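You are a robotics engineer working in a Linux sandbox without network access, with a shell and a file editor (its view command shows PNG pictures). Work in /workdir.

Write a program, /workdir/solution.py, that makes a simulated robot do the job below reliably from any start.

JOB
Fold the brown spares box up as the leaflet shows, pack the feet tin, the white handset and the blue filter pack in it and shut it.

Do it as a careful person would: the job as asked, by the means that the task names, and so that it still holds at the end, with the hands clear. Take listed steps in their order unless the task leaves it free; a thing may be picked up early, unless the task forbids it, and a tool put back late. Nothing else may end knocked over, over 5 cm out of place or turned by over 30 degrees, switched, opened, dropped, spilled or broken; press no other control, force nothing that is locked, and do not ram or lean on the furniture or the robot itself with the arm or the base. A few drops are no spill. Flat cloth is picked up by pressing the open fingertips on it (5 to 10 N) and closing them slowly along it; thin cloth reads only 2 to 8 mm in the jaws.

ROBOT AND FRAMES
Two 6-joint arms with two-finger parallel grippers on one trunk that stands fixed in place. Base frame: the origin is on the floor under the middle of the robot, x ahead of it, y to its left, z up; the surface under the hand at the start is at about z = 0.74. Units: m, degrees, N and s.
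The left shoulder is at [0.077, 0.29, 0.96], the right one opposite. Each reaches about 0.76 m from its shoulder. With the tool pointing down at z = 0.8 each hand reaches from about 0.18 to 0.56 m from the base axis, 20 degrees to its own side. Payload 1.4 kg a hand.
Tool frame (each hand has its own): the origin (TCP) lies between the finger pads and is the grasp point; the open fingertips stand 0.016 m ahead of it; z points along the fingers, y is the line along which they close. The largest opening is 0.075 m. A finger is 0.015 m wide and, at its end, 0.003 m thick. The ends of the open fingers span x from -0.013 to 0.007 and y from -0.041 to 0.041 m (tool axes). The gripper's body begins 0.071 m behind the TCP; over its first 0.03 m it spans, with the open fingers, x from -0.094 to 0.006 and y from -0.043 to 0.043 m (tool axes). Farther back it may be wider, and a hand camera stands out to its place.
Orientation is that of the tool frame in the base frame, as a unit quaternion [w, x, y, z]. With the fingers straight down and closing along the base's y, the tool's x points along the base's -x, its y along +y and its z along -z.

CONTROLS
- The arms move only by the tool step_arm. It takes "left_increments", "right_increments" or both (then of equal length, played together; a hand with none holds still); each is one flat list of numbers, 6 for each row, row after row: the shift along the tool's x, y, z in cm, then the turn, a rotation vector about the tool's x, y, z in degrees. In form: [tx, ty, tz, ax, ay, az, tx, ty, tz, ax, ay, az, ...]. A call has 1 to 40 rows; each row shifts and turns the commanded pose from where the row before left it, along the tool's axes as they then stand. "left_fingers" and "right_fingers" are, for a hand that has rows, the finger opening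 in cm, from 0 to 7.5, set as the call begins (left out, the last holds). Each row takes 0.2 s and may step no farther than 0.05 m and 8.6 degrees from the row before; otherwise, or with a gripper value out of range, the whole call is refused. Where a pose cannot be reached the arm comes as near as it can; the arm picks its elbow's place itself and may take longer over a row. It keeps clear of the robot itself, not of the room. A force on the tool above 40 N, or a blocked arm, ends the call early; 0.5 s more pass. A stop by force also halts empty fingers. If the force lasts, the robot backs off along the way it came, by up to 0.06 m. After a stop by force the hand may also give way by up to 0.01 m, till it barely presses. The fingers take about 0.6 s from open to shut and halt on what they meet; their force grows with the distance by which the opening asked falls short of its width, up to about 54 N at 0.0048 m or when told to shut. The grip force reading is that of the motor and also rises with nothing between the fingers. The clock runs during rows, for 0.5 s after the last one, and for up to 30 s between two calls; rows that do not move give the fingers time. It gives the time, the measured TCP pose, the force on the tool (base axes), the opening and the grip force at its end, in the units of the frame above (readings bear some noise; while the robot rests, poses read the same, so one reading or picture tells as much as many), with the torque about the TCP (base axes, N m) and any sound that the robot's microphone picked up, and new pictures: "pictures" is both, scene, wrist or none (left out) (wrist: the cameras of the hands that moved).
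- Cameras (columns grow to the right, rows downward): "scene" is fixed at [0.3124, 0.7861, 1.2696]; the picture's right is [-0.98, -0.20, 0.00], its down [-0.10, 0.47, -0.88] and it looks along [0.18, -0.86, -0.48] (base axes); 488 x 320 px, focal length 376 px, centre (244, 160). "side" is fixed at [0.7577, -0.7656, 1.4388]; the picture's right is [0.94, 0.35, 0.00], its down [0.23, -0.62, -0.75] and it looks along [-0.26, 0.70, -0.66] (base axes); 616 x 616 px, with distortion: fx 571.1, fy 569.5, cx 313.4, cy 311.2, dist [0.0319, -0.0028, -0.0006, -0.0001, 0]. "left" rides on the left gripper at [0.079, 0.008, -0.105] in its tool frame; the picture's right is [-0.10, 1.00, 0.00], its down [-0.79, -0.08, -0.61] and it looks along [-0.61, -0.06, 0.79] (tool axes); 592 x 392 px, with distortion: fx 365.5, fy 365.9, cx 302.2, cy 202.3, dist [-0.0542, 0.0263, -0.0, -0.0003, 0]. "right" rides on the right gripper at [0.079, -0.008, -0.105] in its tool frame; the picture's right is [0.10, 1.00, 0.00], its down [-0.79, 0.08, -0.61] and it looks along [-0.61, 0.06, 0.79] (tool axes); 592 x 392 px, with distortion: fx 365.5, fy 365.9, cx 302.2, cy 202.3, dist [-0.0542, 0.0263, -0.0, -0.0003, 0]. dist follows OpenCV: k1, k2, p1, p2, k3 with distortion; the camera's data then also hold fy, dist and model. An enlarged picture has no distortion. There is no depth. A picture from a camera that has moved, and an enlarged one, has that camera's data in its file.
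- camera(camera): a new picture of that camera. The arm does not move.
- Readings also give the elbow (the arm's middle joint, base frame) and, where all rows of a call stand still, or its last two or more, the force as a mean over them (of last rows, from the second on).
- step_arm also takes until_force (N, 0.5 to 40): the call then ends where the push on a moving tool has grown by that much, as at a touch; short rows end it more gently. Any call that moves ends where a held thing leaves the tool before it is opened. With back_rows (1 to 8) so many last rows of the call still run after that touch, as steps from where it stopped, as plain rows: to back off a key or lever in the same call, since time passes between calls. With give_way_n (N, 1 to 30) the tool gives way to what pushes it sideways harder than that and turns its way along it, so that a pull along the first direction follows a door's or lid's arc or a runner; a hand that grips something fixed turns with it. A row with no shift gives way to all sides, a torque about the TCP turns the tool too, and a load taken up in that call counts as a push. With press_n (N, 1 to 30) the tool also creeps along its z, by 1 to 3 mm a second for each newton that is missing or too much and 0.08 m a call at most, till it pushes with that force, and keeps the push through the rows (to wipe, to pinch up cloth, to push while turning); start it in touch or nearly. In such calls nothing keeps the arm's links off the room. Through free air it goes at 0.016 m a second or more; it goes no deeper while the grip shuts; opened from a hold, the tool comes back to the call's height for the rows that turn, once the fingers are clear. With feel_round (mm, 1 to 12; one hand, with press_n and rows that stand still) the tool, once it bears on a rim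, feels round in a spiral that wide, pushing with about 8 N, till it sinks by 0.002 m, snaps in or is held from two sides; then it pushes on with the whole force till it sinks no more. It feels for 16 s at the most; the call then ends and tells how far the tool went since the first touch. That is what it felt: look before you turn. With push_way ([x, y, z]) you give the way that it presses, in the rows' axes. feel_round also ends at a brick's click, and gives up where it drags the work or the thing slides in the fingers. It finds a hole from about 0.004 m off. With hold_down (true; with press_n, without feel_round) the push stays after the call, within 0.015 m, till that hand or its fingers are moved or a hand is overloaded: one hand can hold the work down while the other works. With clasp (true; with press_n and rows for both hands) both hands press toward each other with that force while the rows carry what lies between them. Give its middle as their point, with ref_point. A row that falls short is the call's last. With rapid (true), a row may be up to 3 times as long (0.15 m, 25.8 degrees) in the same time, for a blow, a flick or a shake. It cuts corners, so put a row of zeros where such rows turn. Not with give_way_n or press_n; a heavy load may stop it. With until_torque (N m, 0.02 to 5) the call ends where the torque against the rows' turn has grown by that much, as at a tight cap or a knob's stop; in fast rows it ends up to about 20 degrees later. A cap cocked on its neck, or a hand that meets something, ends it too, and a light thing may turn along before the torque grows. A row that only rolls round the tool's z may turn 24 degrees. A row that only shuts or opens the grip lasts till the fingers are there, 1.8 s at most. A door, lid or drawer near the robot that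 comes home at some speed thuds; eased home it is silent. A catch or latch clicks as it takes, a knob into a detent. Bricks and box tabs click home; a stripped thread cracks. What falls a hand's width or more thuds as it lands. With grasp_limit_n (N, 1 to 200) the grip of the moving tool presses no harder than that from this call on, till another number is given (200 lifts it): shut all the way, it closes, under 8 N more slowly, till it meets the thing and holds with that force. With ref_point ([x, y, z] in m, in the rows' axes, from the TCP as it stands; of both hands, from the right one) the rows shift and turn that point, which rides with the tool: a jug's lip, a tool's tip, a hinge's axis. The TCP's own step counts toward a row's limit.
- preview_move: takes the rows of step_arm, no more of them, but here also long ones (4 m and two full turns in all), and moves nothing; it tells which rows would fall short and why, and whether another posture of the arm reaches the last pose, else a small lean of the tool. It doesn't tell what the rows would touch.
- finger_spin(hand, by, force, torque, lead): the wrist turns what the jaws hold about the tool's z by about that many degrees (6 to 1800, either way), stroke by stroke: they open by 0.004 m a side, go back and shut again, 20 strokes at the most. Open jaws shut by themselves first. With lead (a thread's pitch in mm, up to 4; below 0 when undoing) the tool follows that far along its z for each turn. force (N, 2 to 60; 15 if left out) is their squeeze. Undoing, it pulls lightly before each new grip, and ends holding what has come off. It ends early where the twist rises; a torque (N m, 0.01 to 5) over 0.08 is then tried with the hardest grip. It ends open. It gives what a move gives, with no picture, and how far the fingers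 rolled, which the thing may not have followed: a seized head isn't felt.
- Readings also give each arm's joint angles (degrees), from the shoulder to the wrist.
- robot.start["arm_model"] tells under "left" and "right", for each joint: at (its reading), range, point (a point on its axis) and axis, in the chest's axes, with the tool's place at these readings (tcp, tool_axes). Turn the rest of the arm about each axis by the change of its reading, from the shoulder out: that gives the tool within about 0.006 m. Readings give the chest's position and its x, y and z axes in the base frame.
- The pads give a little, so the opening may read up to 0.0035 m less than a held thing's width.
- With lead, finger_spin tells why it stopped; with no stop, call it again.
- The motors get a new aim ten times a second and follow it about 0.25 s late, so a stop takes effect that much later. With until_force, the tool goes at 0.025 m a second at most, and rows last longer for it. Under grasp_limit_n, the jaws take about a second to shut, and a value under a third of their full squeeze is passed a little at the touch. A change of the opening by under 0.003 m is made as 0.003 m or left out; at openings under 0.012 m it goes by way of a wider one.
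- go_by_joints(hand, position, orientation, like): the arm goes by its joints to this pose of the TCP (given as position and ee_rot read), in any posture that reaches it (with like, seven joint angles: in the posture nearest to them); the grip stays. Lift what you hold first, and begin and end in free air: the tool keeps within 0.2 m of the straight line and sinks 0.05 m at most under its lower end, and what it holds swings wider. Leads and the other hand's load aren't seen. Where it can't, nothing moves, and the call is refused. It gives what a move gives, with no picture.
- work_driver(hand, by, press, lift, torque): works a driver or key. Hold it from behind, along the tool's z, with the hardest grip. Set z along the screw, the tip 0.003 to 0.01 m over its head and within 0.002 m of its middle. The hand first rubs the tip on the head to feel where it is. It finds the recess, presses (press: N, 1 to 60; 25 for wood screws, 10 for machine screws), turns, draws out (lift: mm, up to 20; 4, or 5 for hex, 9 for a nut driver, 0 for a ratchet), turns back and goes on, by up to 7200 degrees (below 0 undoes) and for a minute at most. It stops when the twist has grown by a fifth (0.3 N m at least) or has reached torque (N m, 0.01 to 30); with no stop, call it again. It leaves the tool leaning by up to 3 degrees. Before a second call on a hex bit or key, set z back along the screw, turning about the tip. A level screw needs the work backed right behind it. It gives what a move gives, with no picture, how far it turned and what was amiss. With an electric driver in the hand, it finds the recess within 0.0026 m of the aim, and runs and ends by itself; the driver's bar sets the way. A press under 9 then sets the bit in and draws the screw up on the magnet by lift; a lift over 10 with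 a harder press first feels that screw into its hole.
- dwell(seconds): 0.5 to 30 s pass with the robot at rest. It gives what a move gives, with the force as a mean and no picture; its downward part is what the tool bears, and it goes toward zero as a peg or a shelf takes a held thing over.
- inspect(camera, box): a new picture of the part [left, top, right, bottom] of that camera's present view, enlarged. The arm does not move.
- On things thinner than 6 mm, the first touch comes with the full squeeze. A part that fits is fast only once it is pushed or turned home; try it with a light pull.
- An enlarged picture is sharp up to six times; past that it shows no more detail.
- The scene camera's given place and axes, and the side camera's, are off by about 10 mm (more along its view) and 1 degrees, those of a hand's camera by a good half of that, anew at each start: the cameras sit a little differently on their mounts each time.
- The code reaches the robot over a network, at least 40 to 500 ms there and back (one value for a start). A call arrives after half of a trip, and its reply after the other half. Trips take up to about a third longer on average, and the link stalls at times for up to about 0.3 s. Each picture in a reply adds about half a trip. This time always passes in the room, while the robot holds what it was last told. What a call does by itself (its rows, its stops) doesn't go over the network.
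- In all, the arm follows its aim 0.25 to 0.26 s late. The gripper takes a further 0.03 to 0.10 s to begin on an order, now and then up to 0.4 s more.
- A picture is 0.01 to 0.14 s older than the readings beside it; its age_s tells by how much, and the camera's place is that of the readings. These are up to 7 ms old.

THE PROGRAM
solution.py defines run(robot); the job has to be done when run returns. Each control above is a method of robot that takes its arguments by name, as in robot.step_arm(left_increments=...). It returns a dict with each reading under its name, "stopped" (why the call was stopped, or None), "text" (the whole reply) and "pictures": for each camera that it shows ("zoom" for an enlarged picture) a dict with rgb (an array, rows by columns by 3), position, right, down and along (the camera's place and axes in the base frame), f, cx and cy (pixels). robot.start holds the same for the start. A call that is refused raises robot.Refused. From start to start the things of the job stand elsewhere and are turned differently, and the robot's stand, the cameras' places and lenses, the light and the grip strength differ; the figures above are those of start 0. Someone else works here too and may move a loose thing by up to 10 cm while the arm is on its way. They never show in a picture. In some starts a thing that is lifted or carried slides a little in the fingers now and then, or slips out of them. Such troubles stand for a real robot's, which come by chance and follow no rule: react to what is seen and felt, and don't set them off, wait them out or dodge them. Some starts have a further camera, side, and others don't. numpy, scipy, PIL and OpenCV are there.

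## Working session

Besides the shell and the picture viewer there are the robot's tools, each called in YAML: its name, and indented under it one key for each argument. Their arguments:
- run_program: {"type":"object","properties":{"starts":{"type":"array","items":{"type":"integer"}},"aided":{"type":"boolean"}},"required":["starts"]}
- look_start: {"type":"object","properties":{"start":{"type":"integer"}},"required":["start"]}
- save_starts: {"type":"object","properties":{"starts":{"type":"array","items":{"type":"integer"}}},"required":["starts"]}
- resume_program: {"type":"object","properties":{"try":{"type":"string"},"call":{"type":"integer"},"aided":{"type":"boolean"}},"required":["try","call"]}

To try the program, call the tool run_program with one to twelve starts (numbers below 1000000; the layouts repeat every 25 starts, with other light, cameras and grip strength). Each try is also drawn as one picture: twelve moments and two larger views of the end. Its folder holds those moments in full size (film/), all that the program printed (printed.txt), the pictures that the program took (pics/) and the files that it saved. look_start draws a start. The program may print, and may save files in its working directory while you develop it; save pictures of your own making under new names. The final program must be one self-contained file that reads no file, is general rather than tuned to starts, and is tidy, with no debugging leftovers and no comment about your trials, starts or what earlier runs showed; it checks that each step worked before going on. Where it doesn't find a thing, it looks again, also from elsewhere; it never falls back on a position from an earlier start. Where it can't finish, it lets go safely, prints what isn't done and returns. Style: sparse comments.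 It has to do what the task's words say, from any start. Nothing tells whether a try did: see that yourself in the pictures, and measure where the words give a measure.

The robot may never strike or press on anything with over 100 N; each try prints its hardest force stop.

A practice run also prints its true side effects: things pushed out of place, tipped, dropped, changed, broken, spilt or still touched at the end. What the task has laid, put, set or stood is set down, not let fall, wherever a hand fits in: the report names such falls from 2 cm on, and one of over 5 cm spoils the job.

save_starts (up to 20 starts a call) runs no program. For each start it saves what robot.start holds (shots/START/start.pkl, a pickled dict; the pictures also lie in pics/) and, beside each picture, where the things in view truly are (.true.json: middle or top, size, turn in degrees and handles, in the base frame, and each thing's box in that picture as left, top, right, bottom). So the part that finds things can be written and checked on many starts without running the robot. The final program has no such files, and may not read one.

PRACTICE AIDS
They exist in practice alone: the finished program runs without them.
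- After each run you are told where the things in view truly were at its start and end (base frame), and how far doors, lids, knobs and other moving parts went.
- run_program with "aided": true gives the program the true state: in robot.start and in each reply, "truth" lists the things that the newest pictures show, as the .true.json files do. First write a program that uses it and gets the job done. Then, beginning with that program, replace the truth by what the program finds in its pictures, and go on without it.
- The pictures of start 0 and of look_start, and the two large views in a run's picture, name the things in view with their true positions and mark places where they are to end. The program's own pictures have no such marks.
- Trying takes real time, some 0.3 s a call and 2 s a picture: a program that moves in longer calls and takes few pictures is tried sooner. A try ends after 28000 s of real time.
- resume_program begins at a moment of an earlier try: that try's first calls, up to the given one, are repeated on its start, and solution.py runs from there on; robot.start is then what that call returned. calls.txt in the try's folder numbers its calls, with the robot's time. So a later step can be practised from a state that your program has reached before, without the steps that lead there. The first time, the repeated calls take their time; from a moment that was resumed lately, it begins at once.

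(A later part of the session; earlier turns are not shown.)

```bash
cd /workdir && cat src/30_plan.py src/40_box.py src/50_sight.py
```

```text
# ---------------------------------------------------------------- choosing postures

HAND_BALLS = np.array([[-10, 35, -12, 6], [-10, -35, -12, 6], [40, 38, -76, 6], [40, -38, -76, 6],
                       [-92, 20, -77, 12], [-92, -20, -77, 12], [-48, 0, -135, 36],
                       [87, 0, -135, 18], [-45, 0, -182, 36]]) / 1000
BALL_RADII = np.r_[HAND_BALLS[:, 3], 0.035, 0.052, 0.04]


def arm_room(hand, poses, opening, cal):
    """For many poses at once: the joints' margin in degrees, and balls that cover the arm."""
    p, R = np.array([w[0] for w in poses]) - cal[6:9], np.array([w[1] for w in poses])
    wrist = p - R @ (TIP + (0.044, 0, 0.1663))
    reach = wrist - arm_base(hand)
    span = np.hypot(reach[:, 0], reach[:, 1])
    out = reach * (1, 1, 0) / span[:, None]
    side = np.cross(UP, out)
    swing = np.arcsin(np.clip((R[:, :, 2] * side).sum(1), -1, 1))
    pitch = np.arctan2(-R[:, 2, 2], (R[:, :, 2] * out).sum(1))
    along = np.cos(pitch)[:, None] * out - np.sin(pitch)[:, None] * UP
    back = np.cross(along, side)
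    roll = np.arctan2((R[:, :, 1] * back).sum(1), -(R[:, :, 0] * back).sum(1))
    r = span - LINKS[0, 0] - LINKS[3, 0] * np.cos(pitch)
    z = reach[:, 2] + LINKS[3, 0] * np.sin(pitch)
    upper, fore = LINKS[1, 2], np.linalg.norm(LINKS[2])
    c = (r * r + z * z - upper ** 2 - fore ** 2) / (2 * upper * fore)
    bend = np.arccos(np.clip(c, -1, 1)) - 3 * np.maximum(c - 1, 0)
    shoulder = np.arctan2(r, z) - np.arctan2(fore * np.sin(bend), upper + fore * np.cos(bend))
    elbow = bend + np.arctan2(LINKS[2, 2], LINKS[2, 0])
    q = np.c_[0 * r, shoulder, elbow, pitch - shoulder - elbow + np.pi / 2, swing, roll] - cal[:6]
    room = np.minimum(q - JOINT_LOW, JOINT_HIGH - q)
    room[:, 2] = (room[:, 2] - 0.1) / 2
    local = HAND_BALLS[:, :3] + np.sign(HAND_BALLS[:, 1:2]) * vec(0, opening / 2000, 0)
    knuckle = wrist - 0.068 * along
    forearm = np.sin(shoulder + bend)[:, None] * out + np.cos(shoulder + bend)[:, None] * UP
    balls = np.concatenate([p[:, None] + local @ R.transpose(0, 2, 1),
                            np.stack([wrist + 0.068 * back, knuckle, knuckle - 0.12 * forearm], 1)], 1)
    return np.degrees(room.min(1)), balls


def finger_points(pose, opening):
    """Points along the fingers' outer edges."""
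    up = np.arange(0.0, 71.0, 5.0)
    thickness, flare = np.interp(up, (0, 27, 66), (2, 6.5, 23)), np.interp(up, (0, 50, 70), (6, 56, 95))
    lines = [np.c_[x, side * (y + opening / 2), -up] for side in (1, -1)
             for x, y in ((6 + 0 * up, thickness), (-flare, np.minimum(thickness, 5)))]
    return pose[0] + np.concatenate(lines) @ pose[1].T / 1000


def room_in_box(frame, pose, opening):
    """How far the fingers stay from the walls, in mm."""
    points = frame.local(finger_points(pose, opening))
    return np.min((81, 77) - np.abs(points[points[:, 2] < WALL + 7, :2]), initial=50)


def room_from(points, pose):
    """How far the hand's body and camera stay from the points, in mm."""
    balls = pose[0] + HAND_BALLS[2:, :3] @ pose[1].T
    return 1000 * (cdist(points, balls) - HAND_BALLS[2:, 3]).min()


def led_poses(hand, poses):
    """The commands lie beyond the poses that push hard, and need room as well."""
    led = []
    for p, R, *push in poses:
        if push and np.abs(push[0]).max() > 8:
            q = solve_joints(hand, p, R)
            led.append(chain(hand, q + joint_load(hand, q, push[0]) / STIFFNESS)[2:])
    return led


def tightness(arms, obstacles, stage):
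    """The least room, in mm, that the hands' (poses, opening) leave; a degree counts as 2.5 mm."""
    if not isinstance(stage, dict):
        return stage
    room, covers = [], []
    for hand, (poses, opening) in stage.items():
        margin, balls = arm_room(hand, poses + led_poses(hand, poses), opening, arms.cal[hand])
        slack = 8 * (np.arange(len(margin)) >= len(poses))
        plinth = np.maximum(np.maximum(balls - (0.162, 0.47, 0.88), (-1, -0.47, 0.76) - balls), 0)
        plinth = 1000 * (np.linalg.norm(plinth, axis=2) - BALL_RADII).min(1) - 8
        room += [(np.minimum(2.5 * margin, plinth) + slack).min(),
                 1000 * (balls[:len(poses), 2:, 2] - BALL_RADII[2:] - TABLE).min()]
        covers.append(balls.reshape(-1, 3))
        if len(obstacles):
            body = balls[:len(poses), 2:].reshape(-1, 3) + arms.cal[hand][6:9]
            room.append(1000 * (cdist(body, obstacles).min(1) - np.resize(BALL_RADII[2:], len(body))).min())
    if len(covers) == 2:
        a, b = [np.resize(BALL_RADII, len(c)) for c in covers]
        room.append(1000 * (cdist(*covers) - a[:, None] - b).min() - 10)
    return min(room)


def choose(arms, obstacles, stages, ranges, rng, enough=25.0):
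    """Picks the values that leave the arms most room in all the stages that they give.

    A range is (low, liked, high, cost of straying) or a dict of options and their costs.
    """
    bounds = [(0, 0, len(r) - 1e-6, 0) if isinstance(r, dict) else r for r in ranges.values()]
    low, liked, high, weight = np.array(bounds, float).T

    def judged(x):
        cost = weight @ ((x - liked) / np.maximum(high - liked, liked - low).clip(1e-6)) ** 2
        choice = SimpleNamespace(**dict(zip(ranges, x)))
        for (name, options), value in zip(ranges.items(), x):
            if isinstance(options, dict):
                option = list(options)[int(value)]
                setattr(choice, name, option)
                cost += options[option]
        choice.room = min(tightness(arms, obstacles, stage) for stage in stages(choice))
        return cost - min(choice.room, enough), x, choice

    tried = [judged(liked)]
    if tried[0][2].room >= enough:
        return tried[0][2]
    tried += [judged(x) for x in rng.uniform(low, high, (25 * len(low), len(low)))]
    for spread, kept in ((0.25, 12), (0.2, 8), (0.15, 4), (0.1, 2), (0.06, 1), (0.03, 1)):
        tried = sorted(tried, key=lambda t: t[0])[:kept]
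        for i in np.arange(12 * len(low)) % kept:
            change = spread * (high - low) * rng.normal(size=len(low)) * (rng.random(len(low)) < 0.5)
            tried[i] = min(tried[i], judged(np.clip(tried[i][1] + change, low, high)), key=lambda t: t[0])
    return tried[0][2]


# ---------------------------------------------------------------- the box
# Box axes, in mm from the middle of its base: y toward the lid, x toward the robot.

NEAR, FAR, BACK, FRONT = 1, -1, 1, -1
HALF, WALL, RIDGE, INNER, LID, FLAP, WING = 86.5, 45.1, 6.7, 44.0, 163.0, 36.7, 36.8
CARD, EAR_HINGE, WING_HINGE = 3.0, 83.2, 82.1


class Panel:
    """A convex piece of the blank, with points along its rim."""

    def __init__(self, parent, hinge, out, corners):
        self.parent, self.hinge, self.axis = parent, vec(*hinge, 0), cross(vec(*out, 0), UP)
        self.corners = np.array([vec(*c, 0) for c in corners])
        sides = np.roll(self.corners, -1, 0) - self.corners
        normals = np.array([unit(cross(side, UP)) for side in sides])
        self.normals = normals * np.sign(normals[0] @ (self.corners[0] - self.corners.mean(0)))
        self.offsets = (self.normals * self.corners).sum(1)
        counts = (np.linalg.norm(sides, axis=1) / 5).astype(int)
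        rim = [(corner + side * (i + 0.8) / (count + 0.6), normal)
               for corner, side, normal, count in zip(self.corners, sides, self.normals, counts)
               for i in range(count)]
        self.rim, self.outward = np.array(rim).transpose(1, 0, 2)


def make_panels():
    def strip(parent, y, length, near_width, far_width):
        corners = [(-near_width, y), (near_width, y), (far_width, y + length), (-far_width, y + length)]
        return Panel(parent, (0, y), (0, np.sign(length)), corners)

    panels = {"base": strip(None, -HALF, 2 * HALF, HALF, HALF),
              "front": strip("base", -HALF, -WALL, 88, 88),
              "ridge": strip("front", -HALF - WALL, -RIDGE, 84, 84),
              "inner": strip("ridge", -HALF - WALL - RIDGE, -INNER, 83.5, 80.8),
              "back": strip("base", HALF, WALL, HALF, HALF),
              "lid": strip("back", HALF + WALL, LID, WING_HINGE, WING_HINGE),
              "flap": strip("lid", HALF + WALL + LID, FLAP, 76.8, 65.4)}
    wing = [(WING_HINGE, 137.8), (96.3, 142.7), (107.3, 157), (118.9, 178), (118.9, 273.7), (WING_HINGE, 288)]
    for k in (NEAR, FAR):
        side = [(HALF, -EAR_HINGE), (HALF + WALL, -EAR_HINGE), (HALF + WALL, EAR_HINGE), (HALF, EAR_HINGE)]
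        panels["side", k] = Panel("base", (k * HALF, 0), (k, 0), np.multiply(side, (k, 1)))
        panels["wing", k] = Panel("lid", (k * WING_HINGE, 0), (k, 0), np.multiply(wing, (k, 1)))
        tab = [(31.5, -182.3), (63.5, -182.3), (63.5, -185), (31.5, -185)]
        panels["tab", k] = Panel("inner", tab[0], (0, -1), np.multiply(tab, (k, 1)))
        for end, tip in ((FRONT, 143.2), (BACK, 135.1)):
            ear = [(89.9, EAR_HINGE), (129.7, EAR_HINGE), (129.7, tip - 19.3), (119.6, tip), (89.9, tip)]
            panels["ear", k, end] = Panel(("side", k), (0, end * EAR_HINGE), (0, end),
                                          np.multiply(ear, (k, end)))
    return panels


PANELS = make_panels()


def box_frame(x, y, heading, mirror):
    """The box's axes when its lid lies toward heading (in radians)."""
    along = rot(2, heading)[:, 0]
    return Frame(vec(x, y, TABLE), mirror * cross(along, UP), along)


def carried_by(names):
    """These panels and all that hang on them."""
    names = list(names)
    for name, panel in PANELS.items():
        if panel.parent in names and name not in names:
            names.append(name)
    return names


def foldable(name, angle):
    """Whether a crease can come to rest at this angle."""
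    return (-55 if name[0] == "ear" else -2) <= angle <= (115 if name[0] == "ear" or name == "inner" else 100)


class Shape:
    """The blank with its creases folded by the given angles."""

    def __init__(self, angles):
        self.places = {}
        for name, panel in PANELS.items():
            R, t = self.places.get(panel.parent, (np.eye(3), UP * CARD / 2))
            turn = exp_rot(np.radians(angles[name]) * panel.axis)
            self.places[name] = R @ turn, t + R @ (panel.hinge - turn @ panel.hinge)

    def rim(self, names=PANELS):
        """Rim points, their outward directions and their panels' normals."""
        parts = []
        for name in names:
            (R, t), panel = self.places[name], PANELS[name]
            parts.append([panel.rim @ R.T + t, panel.outward @ R.T, 0 * panel.rim + R[:, 2]])
        return np.concatenate(parts, axis=1)

    def depth(self, eye, points):
        """How far beyond each point the line of sight first meets the card."""
        nearest = np.full(len(points), np.inf)
        for name, (R, t) in self.places.items():
            origin, rays = (eye - t) @ R, (points - eye) @ R
            share = -origin[2] / (rays[:, 2] + 1e-9)
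            hits = origin + share[:, None] * rays
            inside = (hits @ PANELS[name].normals.T < PANELS[name].offsets + 1).all(1) & (share > 0)
            nearest = np.where(inside, np.minimum(nearest, share), nearest)
        return (nearest - 1) * np.linalg.norm(points - eye, axis=1)

    def outline(self, eye, names=PANELS):
        """Rim points as seen from eye, the way out from each, and which lie against table or card."""
        points, outward, normals = self.rim(names)
        aside = np.cross(np.cross(normals, outward), eye - points)
        aside *= (np.sign((aside * outward).sum(1)) / np.linalg.norm(aside, axis=1))[:, None]
        points = points + CARD / 2 * normals * np.sign((aside * normals).sum(1))[:, None]
        probes = np.concatenate([points + 1.5 * aside, points + 4.5 * aside])
        beyond = self.depth(eye, probes).reshape(2, -1).min(0)
        return points, aside, np.isinf(beyond), np.isfinite(beyond) & (beyond > 6)


# ---------------------------------------------------------------- seeing

def band(value, low, high, soft):
    """1 between low and high, fading to 0 over soft."""
    return np.clip(np.minimum(value - low, high - value) / soft + 1, 0, 1)


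class View:
    """A picture from a hand's camera, with its colours taken relative to the table's."""

    def __init__(self, arms, hand, picture):
        self.arms, self.hand, self.q, self.way = arms, hand, arms.joints(hand), arms.way[hand].copy()
        self.cal = self.pose = None
        p, R = arms.read_pose(hand)
        axes = np.column_stack([picture[key] for key in ("right", "down", "along")])
        self.mount = R.T @ (picture["position"] - p), R.T @ axes
        self.focal = vec(picture["f"], picture.get("fy", picture["f"]))
        self.centre = vec(picture["cx"], picture["cy"]) - 0.5
        self.lens = picture.get("dist", np.zeros(5))
        red, green, blue = np.log(cv2.GaussianBlur(np.float32(picture["rgb"]), (0, 0), 0.8) + 6).T
        self.colours = np.stack([(red + green + blue) / 3, red - blue, 2 * green - red - blue]).T.copy()

    def table_colour(self):
        x, y = np.mgrid[0.3:0.65:0.005, -0.4:0.5:0.005]
        colours = self.sample(self.colours, self.pixels(np.stack([x, y, 0 * x + TABLE], -1)))
        colours = colours[colours[..., 0] > 0]
        return np.median(colours[colours[:, 0] >= np.percentile(colours[:, 0], 80)], axis=0)

    def balance(self, table_colour, fingers):
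        self.colours -= np.float32(table_colour)
        light, warm, green = self.colours.transpose(2, 0, 1)
        self.card = band(warm, 0.3, 0.75, 0.12) * band(green, -0.04, 0.2, 0.08) * band(light, -1.3, 1, 0.3)
        self.table = band(warm, -0.15, 0.14, 0.12) * band(light, -0.9, 1, 0.4)
        self.cloth = band(warm, 0.5, 9, 0.15) * band(green, -9, -0.25, 0.15)
        self.clear = cv2.fillPoly(np.ones_like(self.card), fingers, 0)
        self.card *= self.clear
        self.table *= self.clear

    def place(self, cal=None):
        cal = self.arms.cal[self.hand] if cal is None else cal
        if cal is not self.cal:
            p, R = true_pose(self.hand, self.q, cal, self.way)
            self.cal = cal
            self.pose = p + R @ (self.mount[0] + cal[11:14]), R @ exp_rot(cal[14:17]) @ self.mount[1]
        return self.pose

    def project(self, seen):
        """Pixels of points given in the camera's axes."""
        k1, k2, p1, p2, k3 = self.lens
        x, y = np.moveaxis(seen[..., :2] / np.maximum(seen[..., 2:], 1e-3), -1, 0)
        r2 = np.minimum(x * x + y * y, 2)
        gain = 1 + r2 * (k1 + r2 * (k2 + r2 * k3)) + np.clip(2 * p1 * y + 2 * p2 * x, -0.1, 0.1)
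        return np.stack([x * gain + p2 * r2, y * gain + p1 * r2], -1) * self.focal + self.centre

    def pixels(self, points):
        eye, axes = self.place()
        return self.project((points - eye) @ axes)

    @staticmethod
    def sample(image, pixels):
        grid = np.float32(np.clip(pixels, -9, 9999)).reshape(-1, pixels.shape[-2], 2)
        if grid.size == 0:
            return np.zeros(pixels.shape[:-1] + image.shape[2:])
        values = cv2.remap(image, grid, None, cv2.INTER_LINEAR)
        return values.reshape(pixels.shape[:-1] + image.shape[2:])

    def outline(self, frame, shape, names=PANELS):
        """Points of the box's outline against the table, and the way out from each."""
        points, aside, outer, _ = shape.outline(frame.local(self.place()[0]), names)
        return frame.world(points[outer]), aside[outer] @ frame.axes.T

    def across(self, points, aside, offsets):
        """The pixels on lines across an edge, and the lines' directions."""
        pixels = self.pixels(points)
        normals = self.pixels(points + 0.001 * aside) - pixels
        normals /= np.linalg.norm(normals, axis=1, keepdims=True) + 1e-9
        return pixels[:, None] + offsets[:, None] * normals[:, None], normals

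    def pull(self, frame, shape, names, reach):
        """Normal equations for the small motion that lays the outline on the edges seen near it."""
        points, aside = self.outline(frame, shape, names)
        offsets = np.arange(-reach - 3.0, reach + 3.1, 0.5)
        lines, normals = self.across(points, aside, offsets)
        warm = self.sample(self.colours, lines)[..., 1]
        drop = (warm[:, 4:-8] - warm[:, 8:-4]) * (self.sample(self.card, lines)[:, :-12] > 0.3)
        drop *= self.sample(self.table, lines)[:, 12:] > 0.3
        best = np.argmax(drop * (1 - 0.2 * (offsets[6:-6] / reach) ** 2), axis=1)
        rows = np.nonzero((drop.max(1) > 0.12) & (best > 0) & (best < drop.shape[1] - 1))[0]
        a, b, c = (warm[rows, best[rows] + i + 4] - warm[rows, best[rows] + i + 8] for i in (-1, 0, 1))
        miss = offsets[best[rows] + 6] + np.clip(0.25 * (c - a) / np.maximum(2 * b - a - c, 1e-3), -0.5, 0.5)
        eye, axes = self.place()
        seen = (points[rows] - eye) @ axes
        slope = np.stack([((self.project(seen + step) - self.project(seen)) * normals[rows]).sum(1)
                          for step in 1e-4 * np.eye(3)], 1) / 1e-4
        J = np.c_[slope, np.cross(seen, slope)]
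        weight = 0.3 / ((0.25 * reach) ** 2 + miss ** 2)
        return J.T @ (J * weight[:, None]), J.T @ (weight * miss)

    def support(self, frame, shape, names):
        """How well the picture bears out the edges of these panels."""
        points, aside, outer, inner = shape.outline(frame.local(self.place()[0]), names)
        lines, _ = self.across(frame.world(points), aside @ frame.axes.T, vec(-8, -4, -1.5, 1.5, 4, 8))
        card, clear = self.sample(self.card, lines), self.sample(self.clear, lines)
        inside, outside = card[:, 2::-1], card[:, 3:]
        against_table = (1.8 * inside * (1 - outside) - 1 + 0.5 * inside * outside) * clear[:, 2::-1] * clear[:, 3:]
        light = self.sample(self.colours, lines)[..., 0]
        step = np.abs(light[:, 3] - light[:, 2]) - 0.5 * np.abs(light[:, 4] - light[:, 3])
        against_card = (np.clip(step / 0.15, 0, 1) - 0.35 - (1 - card[:, 1:4].max(1))) * clear[:, 1] * clear[:, 4]
        return against_table[outer].mean(1).sum() + against_card[inner].sum()


def camera_balance(views):
    """The table's colour in a camera, and the outlines of the fingers, which are dark in every view."""
    colour = np.median([view.table_colour() for view in views], axis=0)
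    dark = np.percentile([view.colours[..., 0] for view in views], 85, axis=0) < colour[0] - 0.8
    fingers = cv2.dilate(cv2.erode(np.uint8(dark), np.ones((3, 3))), np.ones((11, 11)))
    return colour, list(cv2.findContours(fingers, cv2.RETR_EXTERNAL, cv2.CHAIN_APPROX_TC89_L1)[0])


VIEW_NOISE = np.diag([0.0003 ** 2] * 3 + [0.001 ** 2] * 3)


class Box:
    """Where the box is believed to lie and how far each crease is folded."""

    def __init__(self):
        self.place, self.mirror = vec(0.42, 0.0, 0.0), 1
        self.angles = dict.fromkeys(PANELS, 0.0)

    @property
    def frame(self):
        return box_frame(*self.place, self.mirror)

    def search(self, views, shift, turn, names=PANELS):
        """Tries places up to shift (m) and turn (degrees) away, coarsely first."""
        shape = Shape(self.angles)
        outlines = [view.outline(self.frame, shape, names) for view in views]

        def scores(moves, margin, stride):
            turns = Rotation.from_rotvec(moves[:, 2:] * UP).as_matrix().transpose(0, 2, 1)
            total = 0.0
            for view, (points, aside) in zip(views, outlines):
                for sign, image in ((-1, view.card - view.table), (1, view.table - view.card)):
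                    probes = (points + sign * margin * aside - self.frame.origin)[::stride] @ turns
                    probes += (self.frame.origin + moves * (1, 1, 0))[:, None]
                    total = total + view.sample(image, view.pixels(probes)).sum(1)
            return total

        def grid(step, shifts, turns):
            cells = np.mgrid[-shifts:shifts + 1, -shifts:shifts + 1, -turns:turns + 1]
            return cells.reshape(3, -1).T * (step, step, step / 0.2)

        step = max(shift / 10, 0.008)
        moves = grid(step, round(shift / step), round(np.radians(turn) * 0.2 / step))
        while True:
            stride = 6 if len(moves) > 2000 else 2
            found = np.concatenate([scores(moves[i:i + 5000], 0.8 * step + 0.002, stride)
                                    for i in range(0, len(moves), 5000)])
            moves, step = moves[np.argsort(-found)[:30]], step / 2
            if step < 0.0012:
                break
            moves = np.unique((moves[:, None] + grid(step, 1, 1)).reshape(-1, 3).round(6), axis=0)
        self.place = self.place + moves[0]

    def refine(self, views, reaches, names=PANELS, arms=None):
        """Lays the outline on the edges; given the arms, it also corrects their calibration."""
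        shape, count = Shape(self.angles), len(ARM_SIGMA) if arms else 0
        slots = {hand: 3 + i * count + np.arange(count) for i, hand in enumerate(HANDS)}
        scale = np.r_[0.05, 0.05, 0.2, ARM_SIGMA[:count]]

        def relative(view, change):
            frame = box_frame(*(self.place + change[:3]), self.mirror)
            eye, axes = view.place(arms.cal[view.hand] + change[3:] if arms else None)
            return axes.T @ (frame.origin - eye), axes.T @ frame.axes

        for reach in reaches:
            H, g = np.eye(3 + 2 * count), np.zeros(3 + 2 * count)
            if arms:
                g[3:] = np.concatenate([-arms.cal[hand] / ARM_SIGMA for hand in HANDS])
            for view in views:
                p0, R0 = relative(view, 0 * scale)
                J = np.zeros((6, len(g)))
                for slot, change in zip(np.r_[0:3, slots[view.hand]], 1e-3 * np.diag(scale)):
                    p, R = relative(view, change)
                    turn = R @ np.linalg.inv(R0)
                    J[:, slot] = 1e3 * np.r_[p - turn @ p0, turn[2, 1], turn[0, 2], turn[1, 0]]
                weight, pull = view.pull(self.frame, shape, names, reach)
                trust = J.T @ np.linalg.inv(np.eye(6) + weight @ VIEW_NOISE)
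                H, g = H + trust @ weight @ J, g + trust @ pull
            change = np.linalg.solve(H, g)
            self.place = self.place + change[:3] * scale[:3]
            for hand in HANDS if arms else ():
                arms.cal[hand] = arms.cal[hand] + change[slots[hand]] * ARM_SIGMA

    def discover(self, views, arms):
        """Finds the flat blank anywhere on the table and calibrates the arms on it."""
        self.search(views[12:20], 0.28, 180)
        self.mirror = 1 if np.sin(self.place[2]) < 0 else -1
        self.refine(views, (40, 40, 30, 30, 20, 12, 6, 3, 2, 2), arms=arms)

    def measure(self, views, creases, guesses):
        """Turns one crease after the other, from each guess, to the angles that the pictures bear out."""
        frame = self.frame
        names = set(carried_by(creases) + [PANELS[name].parent for name in creases])

        def support(angles):
            shape = Shape(angles)
            return sum(view.support(frame, shape, names) for view in views)

        def turned(angles, name, by, carry):
            changed = {**angles, name: angles[name] + by}
            for child in creases:
                if PANELS[child].parent == name and not carry:
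                    changed[child] -= by * (PANELS[child].axis @ PANELS[name].axis)
            return changed

        def improved(angles, changes):
            for name in creases:
                scale = 0.5 if name in ("back", "lid") else 1.0
                tried = [turned(angles, name, by * scale, carry) for by in changes
                         for carry in {True, name not in ("front", "ridge", "back", "lid")}]
                angles = max([angles] + [a for a in tried if all(foldable(n, a[n]) for n in creases)], key=support)
            return angles

        best = max((improved(improved({**self.angles, **guess}, range(-20, 21, 4)), range(-124, 125, 4))
                    for guess in guesses), key=support)
        for changes in (range(-12, 13, 2), range(-4, 5), range(-2, 3)):
            best = improved(best, changes)
        self.angles.update(best)

    def follow(self, views, creases=(), hoped=None):
        """Finds the box where it has moved to, and how far these creases stand now."""
        steady = [name for name in PANELS if name not in carried_by(creases)]
        self.search(views, 0.024, 7, steady)
        self.refine(views, (4, 2), steady)
        if creases:
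            self.measure(views, creases, [{}, hoped] if hoped else [{}])
            self.refine(views, (2,))

    def agreement(self, views):
        """The share of the outline in sight that has card inside it and table outside."""
        shape, right, wrong = Shape(self.angles), 0.0, 0.0
        for view in views:
            lines, _ = view.across(*view.outline(self.frame, shape), vec(-3, 3))
            card, table = view.sample(view.card, lines), view.sample(view.table, lines)
            right += card[:, 0] @ table[:, 1]
            wrong += np.maximum(table[:, 0], card[:, 1]).sum()
        return right / (right + wrong + 10)
```

```bash
cd /workdir && cat src/55_table.py src/60_work.py
```

```text
# ---------------------------------------------------------------- the table and the loose things

def level_grid(low, high, step, z):
    x, y = np.mgrid[low[0]:high[0]:step, low[1]:high[1]:step]
    return np.stack([x, y, np.full_like(x, z)], -1)


def mosaic(views, points, seen_in):
    """The mean of what the views show at the points, by how sharply each sees them, and that weight."""
    total, weights = 0.0, 1e-6
    for view in views:
        eye = view.place()[0]
        clear = np.float32(view.sample(view.clear, view.pixels(points)) > 0.99)
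        weight = clear * (0.3 * (eye[2] - TABLE) / ((points - eye) ** 2).sum(-1)) ** 2
        total, weights = total + weight * seen_in(view, points, clear), weights + weight
    return np.float32(total / weights), weights


def signed_distance(mask):
    outside, inside = (cv2.distanceTransform(np.uint8(m), cv2.DIST_L2, 5) for m in (~mask, mask))
    return np.minimum(outside, 999) - inside


class Table:
    """A map of the table's top and of the cloth that lies about on it."""

    LOW, HIGH, CELL = vec(0.1, -0.65), vec(0.85, 0.6), 0.003

    def __init__(self, views):
        self.points = level_grid(self.LOW, self.HIGH, self.CELL, TABLE)
        light, _ = mosaic(views, self.points, lambda v, p, _: v.sample(v.colours, v.pixels(p))[..., 0])
        x, y = self.points[:, 0, 0], self.points[0, :, 1]
        profile = np.median(light[x < 0.45][:, np.abs(y) < 0.25], axis=1)
        self.edge = x[1 + np.argmax(profile[2:] - profile[:-2])]
        top, _ = mosaic(views, self.points, lambda v, p, _: v.sample(v.table + v.card + v.cloth, v.pixels(p)))
        top = cv2.morphologyEx(np.uint8(top > 0.6), cv2.MORPH_CLOSE, np.ones((25, 25))) > 0
        self.inland = self.CELL * signed_distance(~top | (x < self.edge)[:, None])
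        self.cloth = np.zeros(top.shape, bool)
        self.update(views)

    def update(self, views):
        cloth, weight = mosaic(views, self.points, lambda v, p, _: v.sample(v.cloth, v.pixels(p)))
        cloth = np.uint8(np.where(weight > 0.1, cloth > 0.75, self.cloth))
        outlines = cv2.findContours(cv2.morphologyEx(cloth, cv2.MORPH_OPEN, np.ones((2, 2))),
                                    cv2.RETR_EXTERNAL, cv2.CHAIN_APPROX_SIMPLE)[0]
        self.cloth = cv2.drawContours(0 * cloth, [o for o in outlines if cv2.contourArea(o) > 40], -1, 1, -1) > 0
        self.off_cloth = self.CELL * signed_distance(self.cloth)
        self.heaps = self.points[::5, ::5][self.off_cloth[::5, ::5] < -0.008] + 0.04 * UP

    def at(self, field, points):
        cells = np.clip(((points[..., :2] - self.LOW) / self.CELL).round(), 0, np.subtract(field.shape, 1))
        return field[tuple(np.moveaxis(cells.astype(int), -1, 0))]


class Thing:
    """Something to be packed. Its axes are u along it and v across, in mm; slot is its place in the box."""

    symmetry, grip, touch = 180, 15, 0.0

    def __init__(self):
        self.place = None

    def pattern(self, u, v):
        """The look of the top, and where that counts."""
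        raise NotImplementedError

    def shade(self, light, warm):
        return light

    def seen_in(self, view, points, clear):
        """The local contrast at the height of the top, and where the colour could be this thing's."""
        light, warm, _ = view.sample(view.colours, view.pixels(points + UP * self.size[2] / 1000)).transpose(2, 0, 1)
        shade, spread = self.shade(light, warm), 0.03 / (points[1, 0, 0] - points[0, 0, 0])
        mean = cv2.GaussianBlur(shade * clear, (0, 0), spread) / (cv2.GaussianBlur(clear, (0, 0), spread) + 1e-4)
        return np.stack([shade - mean, band(warm, -0.3, 0.24, 0.1)])

    def match(self, views, low, high, step, turns, floor):
        points = level_grid(low, high, step, floor)
        (image, likely), weight = mosaic(views, points, self.seen_in)
        likely *= np.minimum(weight / 0.03, 1)
        half = int(np.hypot(*self.size[:2]) / 2000 / step + 0.008 / step)
        x, y = 1000 * step * (np.mgrid[-3 * half - 1:3 * half + 2, -3 * half - 1:3 * half + 2] / 3)
        best = (0.0, None)
        for turn in turns:
            pattern, mask = (cv2.resize(np.float32(part), None, fx=1 / 3, fy=1 / 3, interpolation=cv2.INTER_AREA)
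                             for part in self.pattern(x * cosd(turn) + y * sind(turn), y * cosd(turn) - x * sind(turn)))
            mask /= mask.sum()
            pattern -= (pattern * mask).sum()
            spread = cv2.filter2D(image ** 2, -1, mask) - cv2.filter2D(image, -1, mask) ** 2 + 0.06 ** 2
            score = cv2.filter2D(image, -1, pattern * mask) / np.sqrt(spread * (pattern ** 2 * mask).sum())
            score *= cv2.filter2D(likely, -1, mask)
            cell = np.unravel_index(np.argmax(score), score.shape)
            if score[cell] > best[0]:
                best = score[cell], vec(*points[cell][:2], turn)
        return best

    def find(self, views, around=None, reach=0.13, floor=TABLE):
        """Looks for it on the whole table or round a point; the place is kept if it is not seen."""
        area = (Table.LOW + (0.05, 0), Table.HIGH) if around is None else (around[:2] - reach, around[:2] + reach)
        self.score, place = self.match(views, *area, 0.0025, range(0, self.symmetry, 9), floor)
        if self.score > 0.4:
            self.score, place = self.match(views, place[:2] - 0.08, place[:2] + 0.08, 0.001,
                                           place[2] + np.arange(-7.5, 8, 1.5), floor)
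        if self.score > 0.6:
            self.place = place
        return self.score > 0.6

    def frame(self, place=None):
        x, y, turn = self.place if place is None else place
        axes = rot(2, np.radians(turn))
        return Frame(vec(x, y, TABLE), axes[:, 0], axes[:, 1])

    def outline(self):
        t = np.linspace(-1, 1, 9)
        rim = np.concatenate([np.c_[t, 0 * t + k] for k in (1, -1)] + [np.c_[0 * t + k, t] for k in (1, -1)])
        return np.c_[rim / 2, 0 * rim[:, 0] + 1] * self.size


class Tin(Thing):
    name, size, slot = "feet tin", vec(55, 55, 24), (-42, -8, 90)

    def pattern(self, u, v):
        return (np.abs(u) < 20.5) & (np.abs(v) < 8.5), np.hypot(u, v) < 26

    def shade(self, light, warm):
        return 0.5 * light + 2 * warm

    def outline(self):
        return np.array([(*polar(0.5, angle), 1) for angle in range(0, 360, 15)]) * self.size


class Handset(Thing):
    name, size, slot = "white handset", vec(115, 38, 17), (0, 47, 0)
    symmetry, touch = 360, 30.0

    def pattern(self, u, v):
        keys = np.min([np.hypot(u - at, np.abs(v) - 9) for at in (-43.5, -29.5, -15.5, 42.5)], axis=0)
        return (keys > 4.3) & (np.hypot(u - 10.5, v) > 11), (np.abs(u) < 53) & (np.abs(v) < 16)


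class Pack(Thing):
    name, size, slot = "blue filter pack", vec(70, 45, 20), (46, -20, 90)
    grip = 9

    def pattern(self, u, v):
        beyond = np.maximum(np.abs(u) - 35, np.abs(v) - 22.5)
        return beyond < 0, beyond < 7

    def seen_in(self, view, points, clear):
        """What is blue both at the height of its top and of its foot is its plan."""
        letters = np.ones((2 * int(0.004 / (points[1, 0, 0] - points[0, 0, 0])) + 1,) * 2)
        blue = [cv2.morphologyEx(band(view.sample(view.colours, view.pixels(points + UP * z))[..., 1], -9, -0.6, 0.45),
                                 cv2.MORPH_CLOSE, letters) for z in (0, self.size[2] / 1000)]
        return np.stack([np.minimum(*blue), np.ones_like(clear)])


# ---------------------------------------------------------------- working at the table

# Places of the left hand (x, y, z, heading, lean, toward) that show the table and the arm's errors.
SURVEY = ((0.30, 0.20, 0.95, 70, 0, 0), (0.34, 0.18, 0.85, 40, 30, 90), (0.33, 0.35, 0.87, 30, 35, -100),
          (0.27, 0.15, 0.85, 25, 30, -85), (0.36, 0.21, 0.85, 5, 30, 70), (0.38, 0.28, 0.95, 0, 10, 0),
          (0.30, 0.25, 0.95, -50, 0, 0), (0.27, 0.16, 0.85, -60, 35, -125), (0.31, 0.31, 0.86, -80, 30, -55),
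          (0.29, 0.20, 0.92, -100, 30, 5), (0.42, 0.23, 0.87, -125, 35, 15), (0.36, 0.13, 0.85, -125, 30, -70),
          (0.30, 0.30, 0.95, -100, 0, 0))
HARD = 200


def other(hand):
    return "left" if hand == "right" else "right"


class Worker:
    """Looks, plans, moves and tries again."""

    def __init__(self, robot):
        self.arms, self.box = Arms(robot), Box()
        self.rng = np.random.default_rng(0)
        self.obstacles = np.zeros((0, 3))
        self.balances = {}

    @property
    def front_hand(self):
        return "left" if self.box.mirror > 0 else "right"

    @property
    def back_hand(self):
        return other(self.front_hand)

    def views_from(self, poses):
        self.arms.travel(poses, fingers=75, rest=2, pictures="wrist")
        views = [View(self.arms, hand, self.arms.reading["pictures"][hand]) for hand in poses]
        for view in views:
            if view.hand in self.balances:
                view.balance(*self.balances[view.hand])
        return views

    def survey(self):
        """Finds the blank and calibrates both arms on its outline."""
        views = []
        for x, y, z, heading, lean, toward in SURVEY:
            views += self.views_from({hand: (vec(x, k * y, z), tool_axes(k * heading, lean, k * toward))
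                                      for hand, k in HANDS.items()})
        for hand in HANDS:
            self.balances[hand] = camera_balance([view for view in views if view.hand == hand])
        for view in views:
            view.balance(*self.balances[view.hand])
        self.box.discover(views, self.arms)
        return views

    def look(self, *creases):
        """Finds the box again from both sides and measures these creases."""
        middle = self.box.frame.at(0, 60)
        views = self.views_from({hand: (vec(middle[0] - 0.08, middle[1] + k * 0.29, 0.93), tool_axes(-60 * k))
                                 for hand, k in HANDS.items()})
        self.box.follow(views, creases)
        return views

    def plan(self, stages, **ranges):
        choice = choose(self.arms, self.obstacles, stages, ranges, self.rng)
        if choice.room < -10:
            raise Hindered("the hands have no room there")
        return choice

    def plan_held(self, work, avoid=None, press=18, **ranges):
        """Plans the (poses, opening) of one hand while the other presses on the card."""
        frame = self.box.frame

        def stages(c):
            c.hold = frame.pose(c.hold_x, c.hold_y, 2, c.hold_heading, c.hold_lean_x, c.hold_lean_y,
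                                push=(0, 0, -press))
            yield {c.hand: work(c), other(c.hand): ([c.hold], 0)}
            if abs(c.hold_y) < HALF:
                yield room_in_box(frame, c.hold, 0) + 20
            if avoid is not None:
                yield room_from(avoid, c.hold)

        holds = dict(hold_x=(-25, 0, 45, 2), hold_heading=(60, 180, 300, 1), hold_lean_x=(-30, 0, 10, 3),
                     hold_lean_y=(-35, 0, 35, 3))
        return self.plan(stages, **{**holds, **ranges})

    def go(self, hand, *poses, **options):
        self.arms.move({hand: list(poses)}, **options)

    def squeeze(self, hand, opening, force=HARD):
        self.go(hand, self.arms.goal[hand], fingers=opening, grasp_limit_n=force, rest=2)

    def begin_held(self, c, start, opening):
        """Brings one hand to its start and presses the card down with the other."""
        holder = other(c.hand)
        self.arms.travel({holder: raised(c.hold, 0.1)}, fingers=0, grasp_limit_n=HARD, rest=0)
        self.go(holder, raised(c.hold, 0.012), step=0.02, rest=0)
        self.go(holder, c.hold[:2], step=0.005)
        self.arms.bear(holder, c.hold[2])
        self.arms.travel({c.hand: start}, fingers=opening, grasp_limit_n=HARD, rest=0)

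    def withdraw(self, hand):
        """Lets go and lifts the hand clear of the work."""
        arms = self.arms
        for _ in range(3):
            p, R = arms.pose(hand)
            height = max(TABLE + 0.1 - p[2], 0.0)
            if height < 0.01 and arms.goal[hand]:
                return
            try:
                holding = arms.opening(hand) > 1.5 and arms.reading[hand + "_finger_force"] > 2
                arms.bear(hand, NO_PUSH, insist=True, fingers=arms.opening(hand) + 25 if holding else None)
                back = p - 0.3 * height * R[:, 2]
                self.go(hand, (back, R), (vec(*back[:2], p[2] + height), R), insist=True, rest=0)
                return
            except Hindered:
                continue

    def clear(self):
        """Frees both hands, the one that holds the work down last."""
        arms = self.arms
        for hand in sorted(HANDS, key=lambda h: -arms.goal[h][2][2] if arms.goal[h] else 0):
            self.withdraw(hand)
            p, R = arms.pose(hand)
            if np.linalg.norm(p - arms.pose(other(hand))[0]) < 0.25:
                try:
                    self.go(hand, (p + (0, 0.07 * HANDS[hand], 0.01), R), insist=True, rest=0)
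                except Hindered:
                    continue

    def repeat(self, what, step, done, creases=(), tries=4, will_do=None):
        """Does a step and looks, until it is done."""
        for _ in range(tries):
            if done():
                return
            try:
                step()
            except Hindered as why:
                print(f"{what}: {why}")
            self.clear()
            self.look(*creases)
        if not (will_do or done)():
            raise Failed(what)
```

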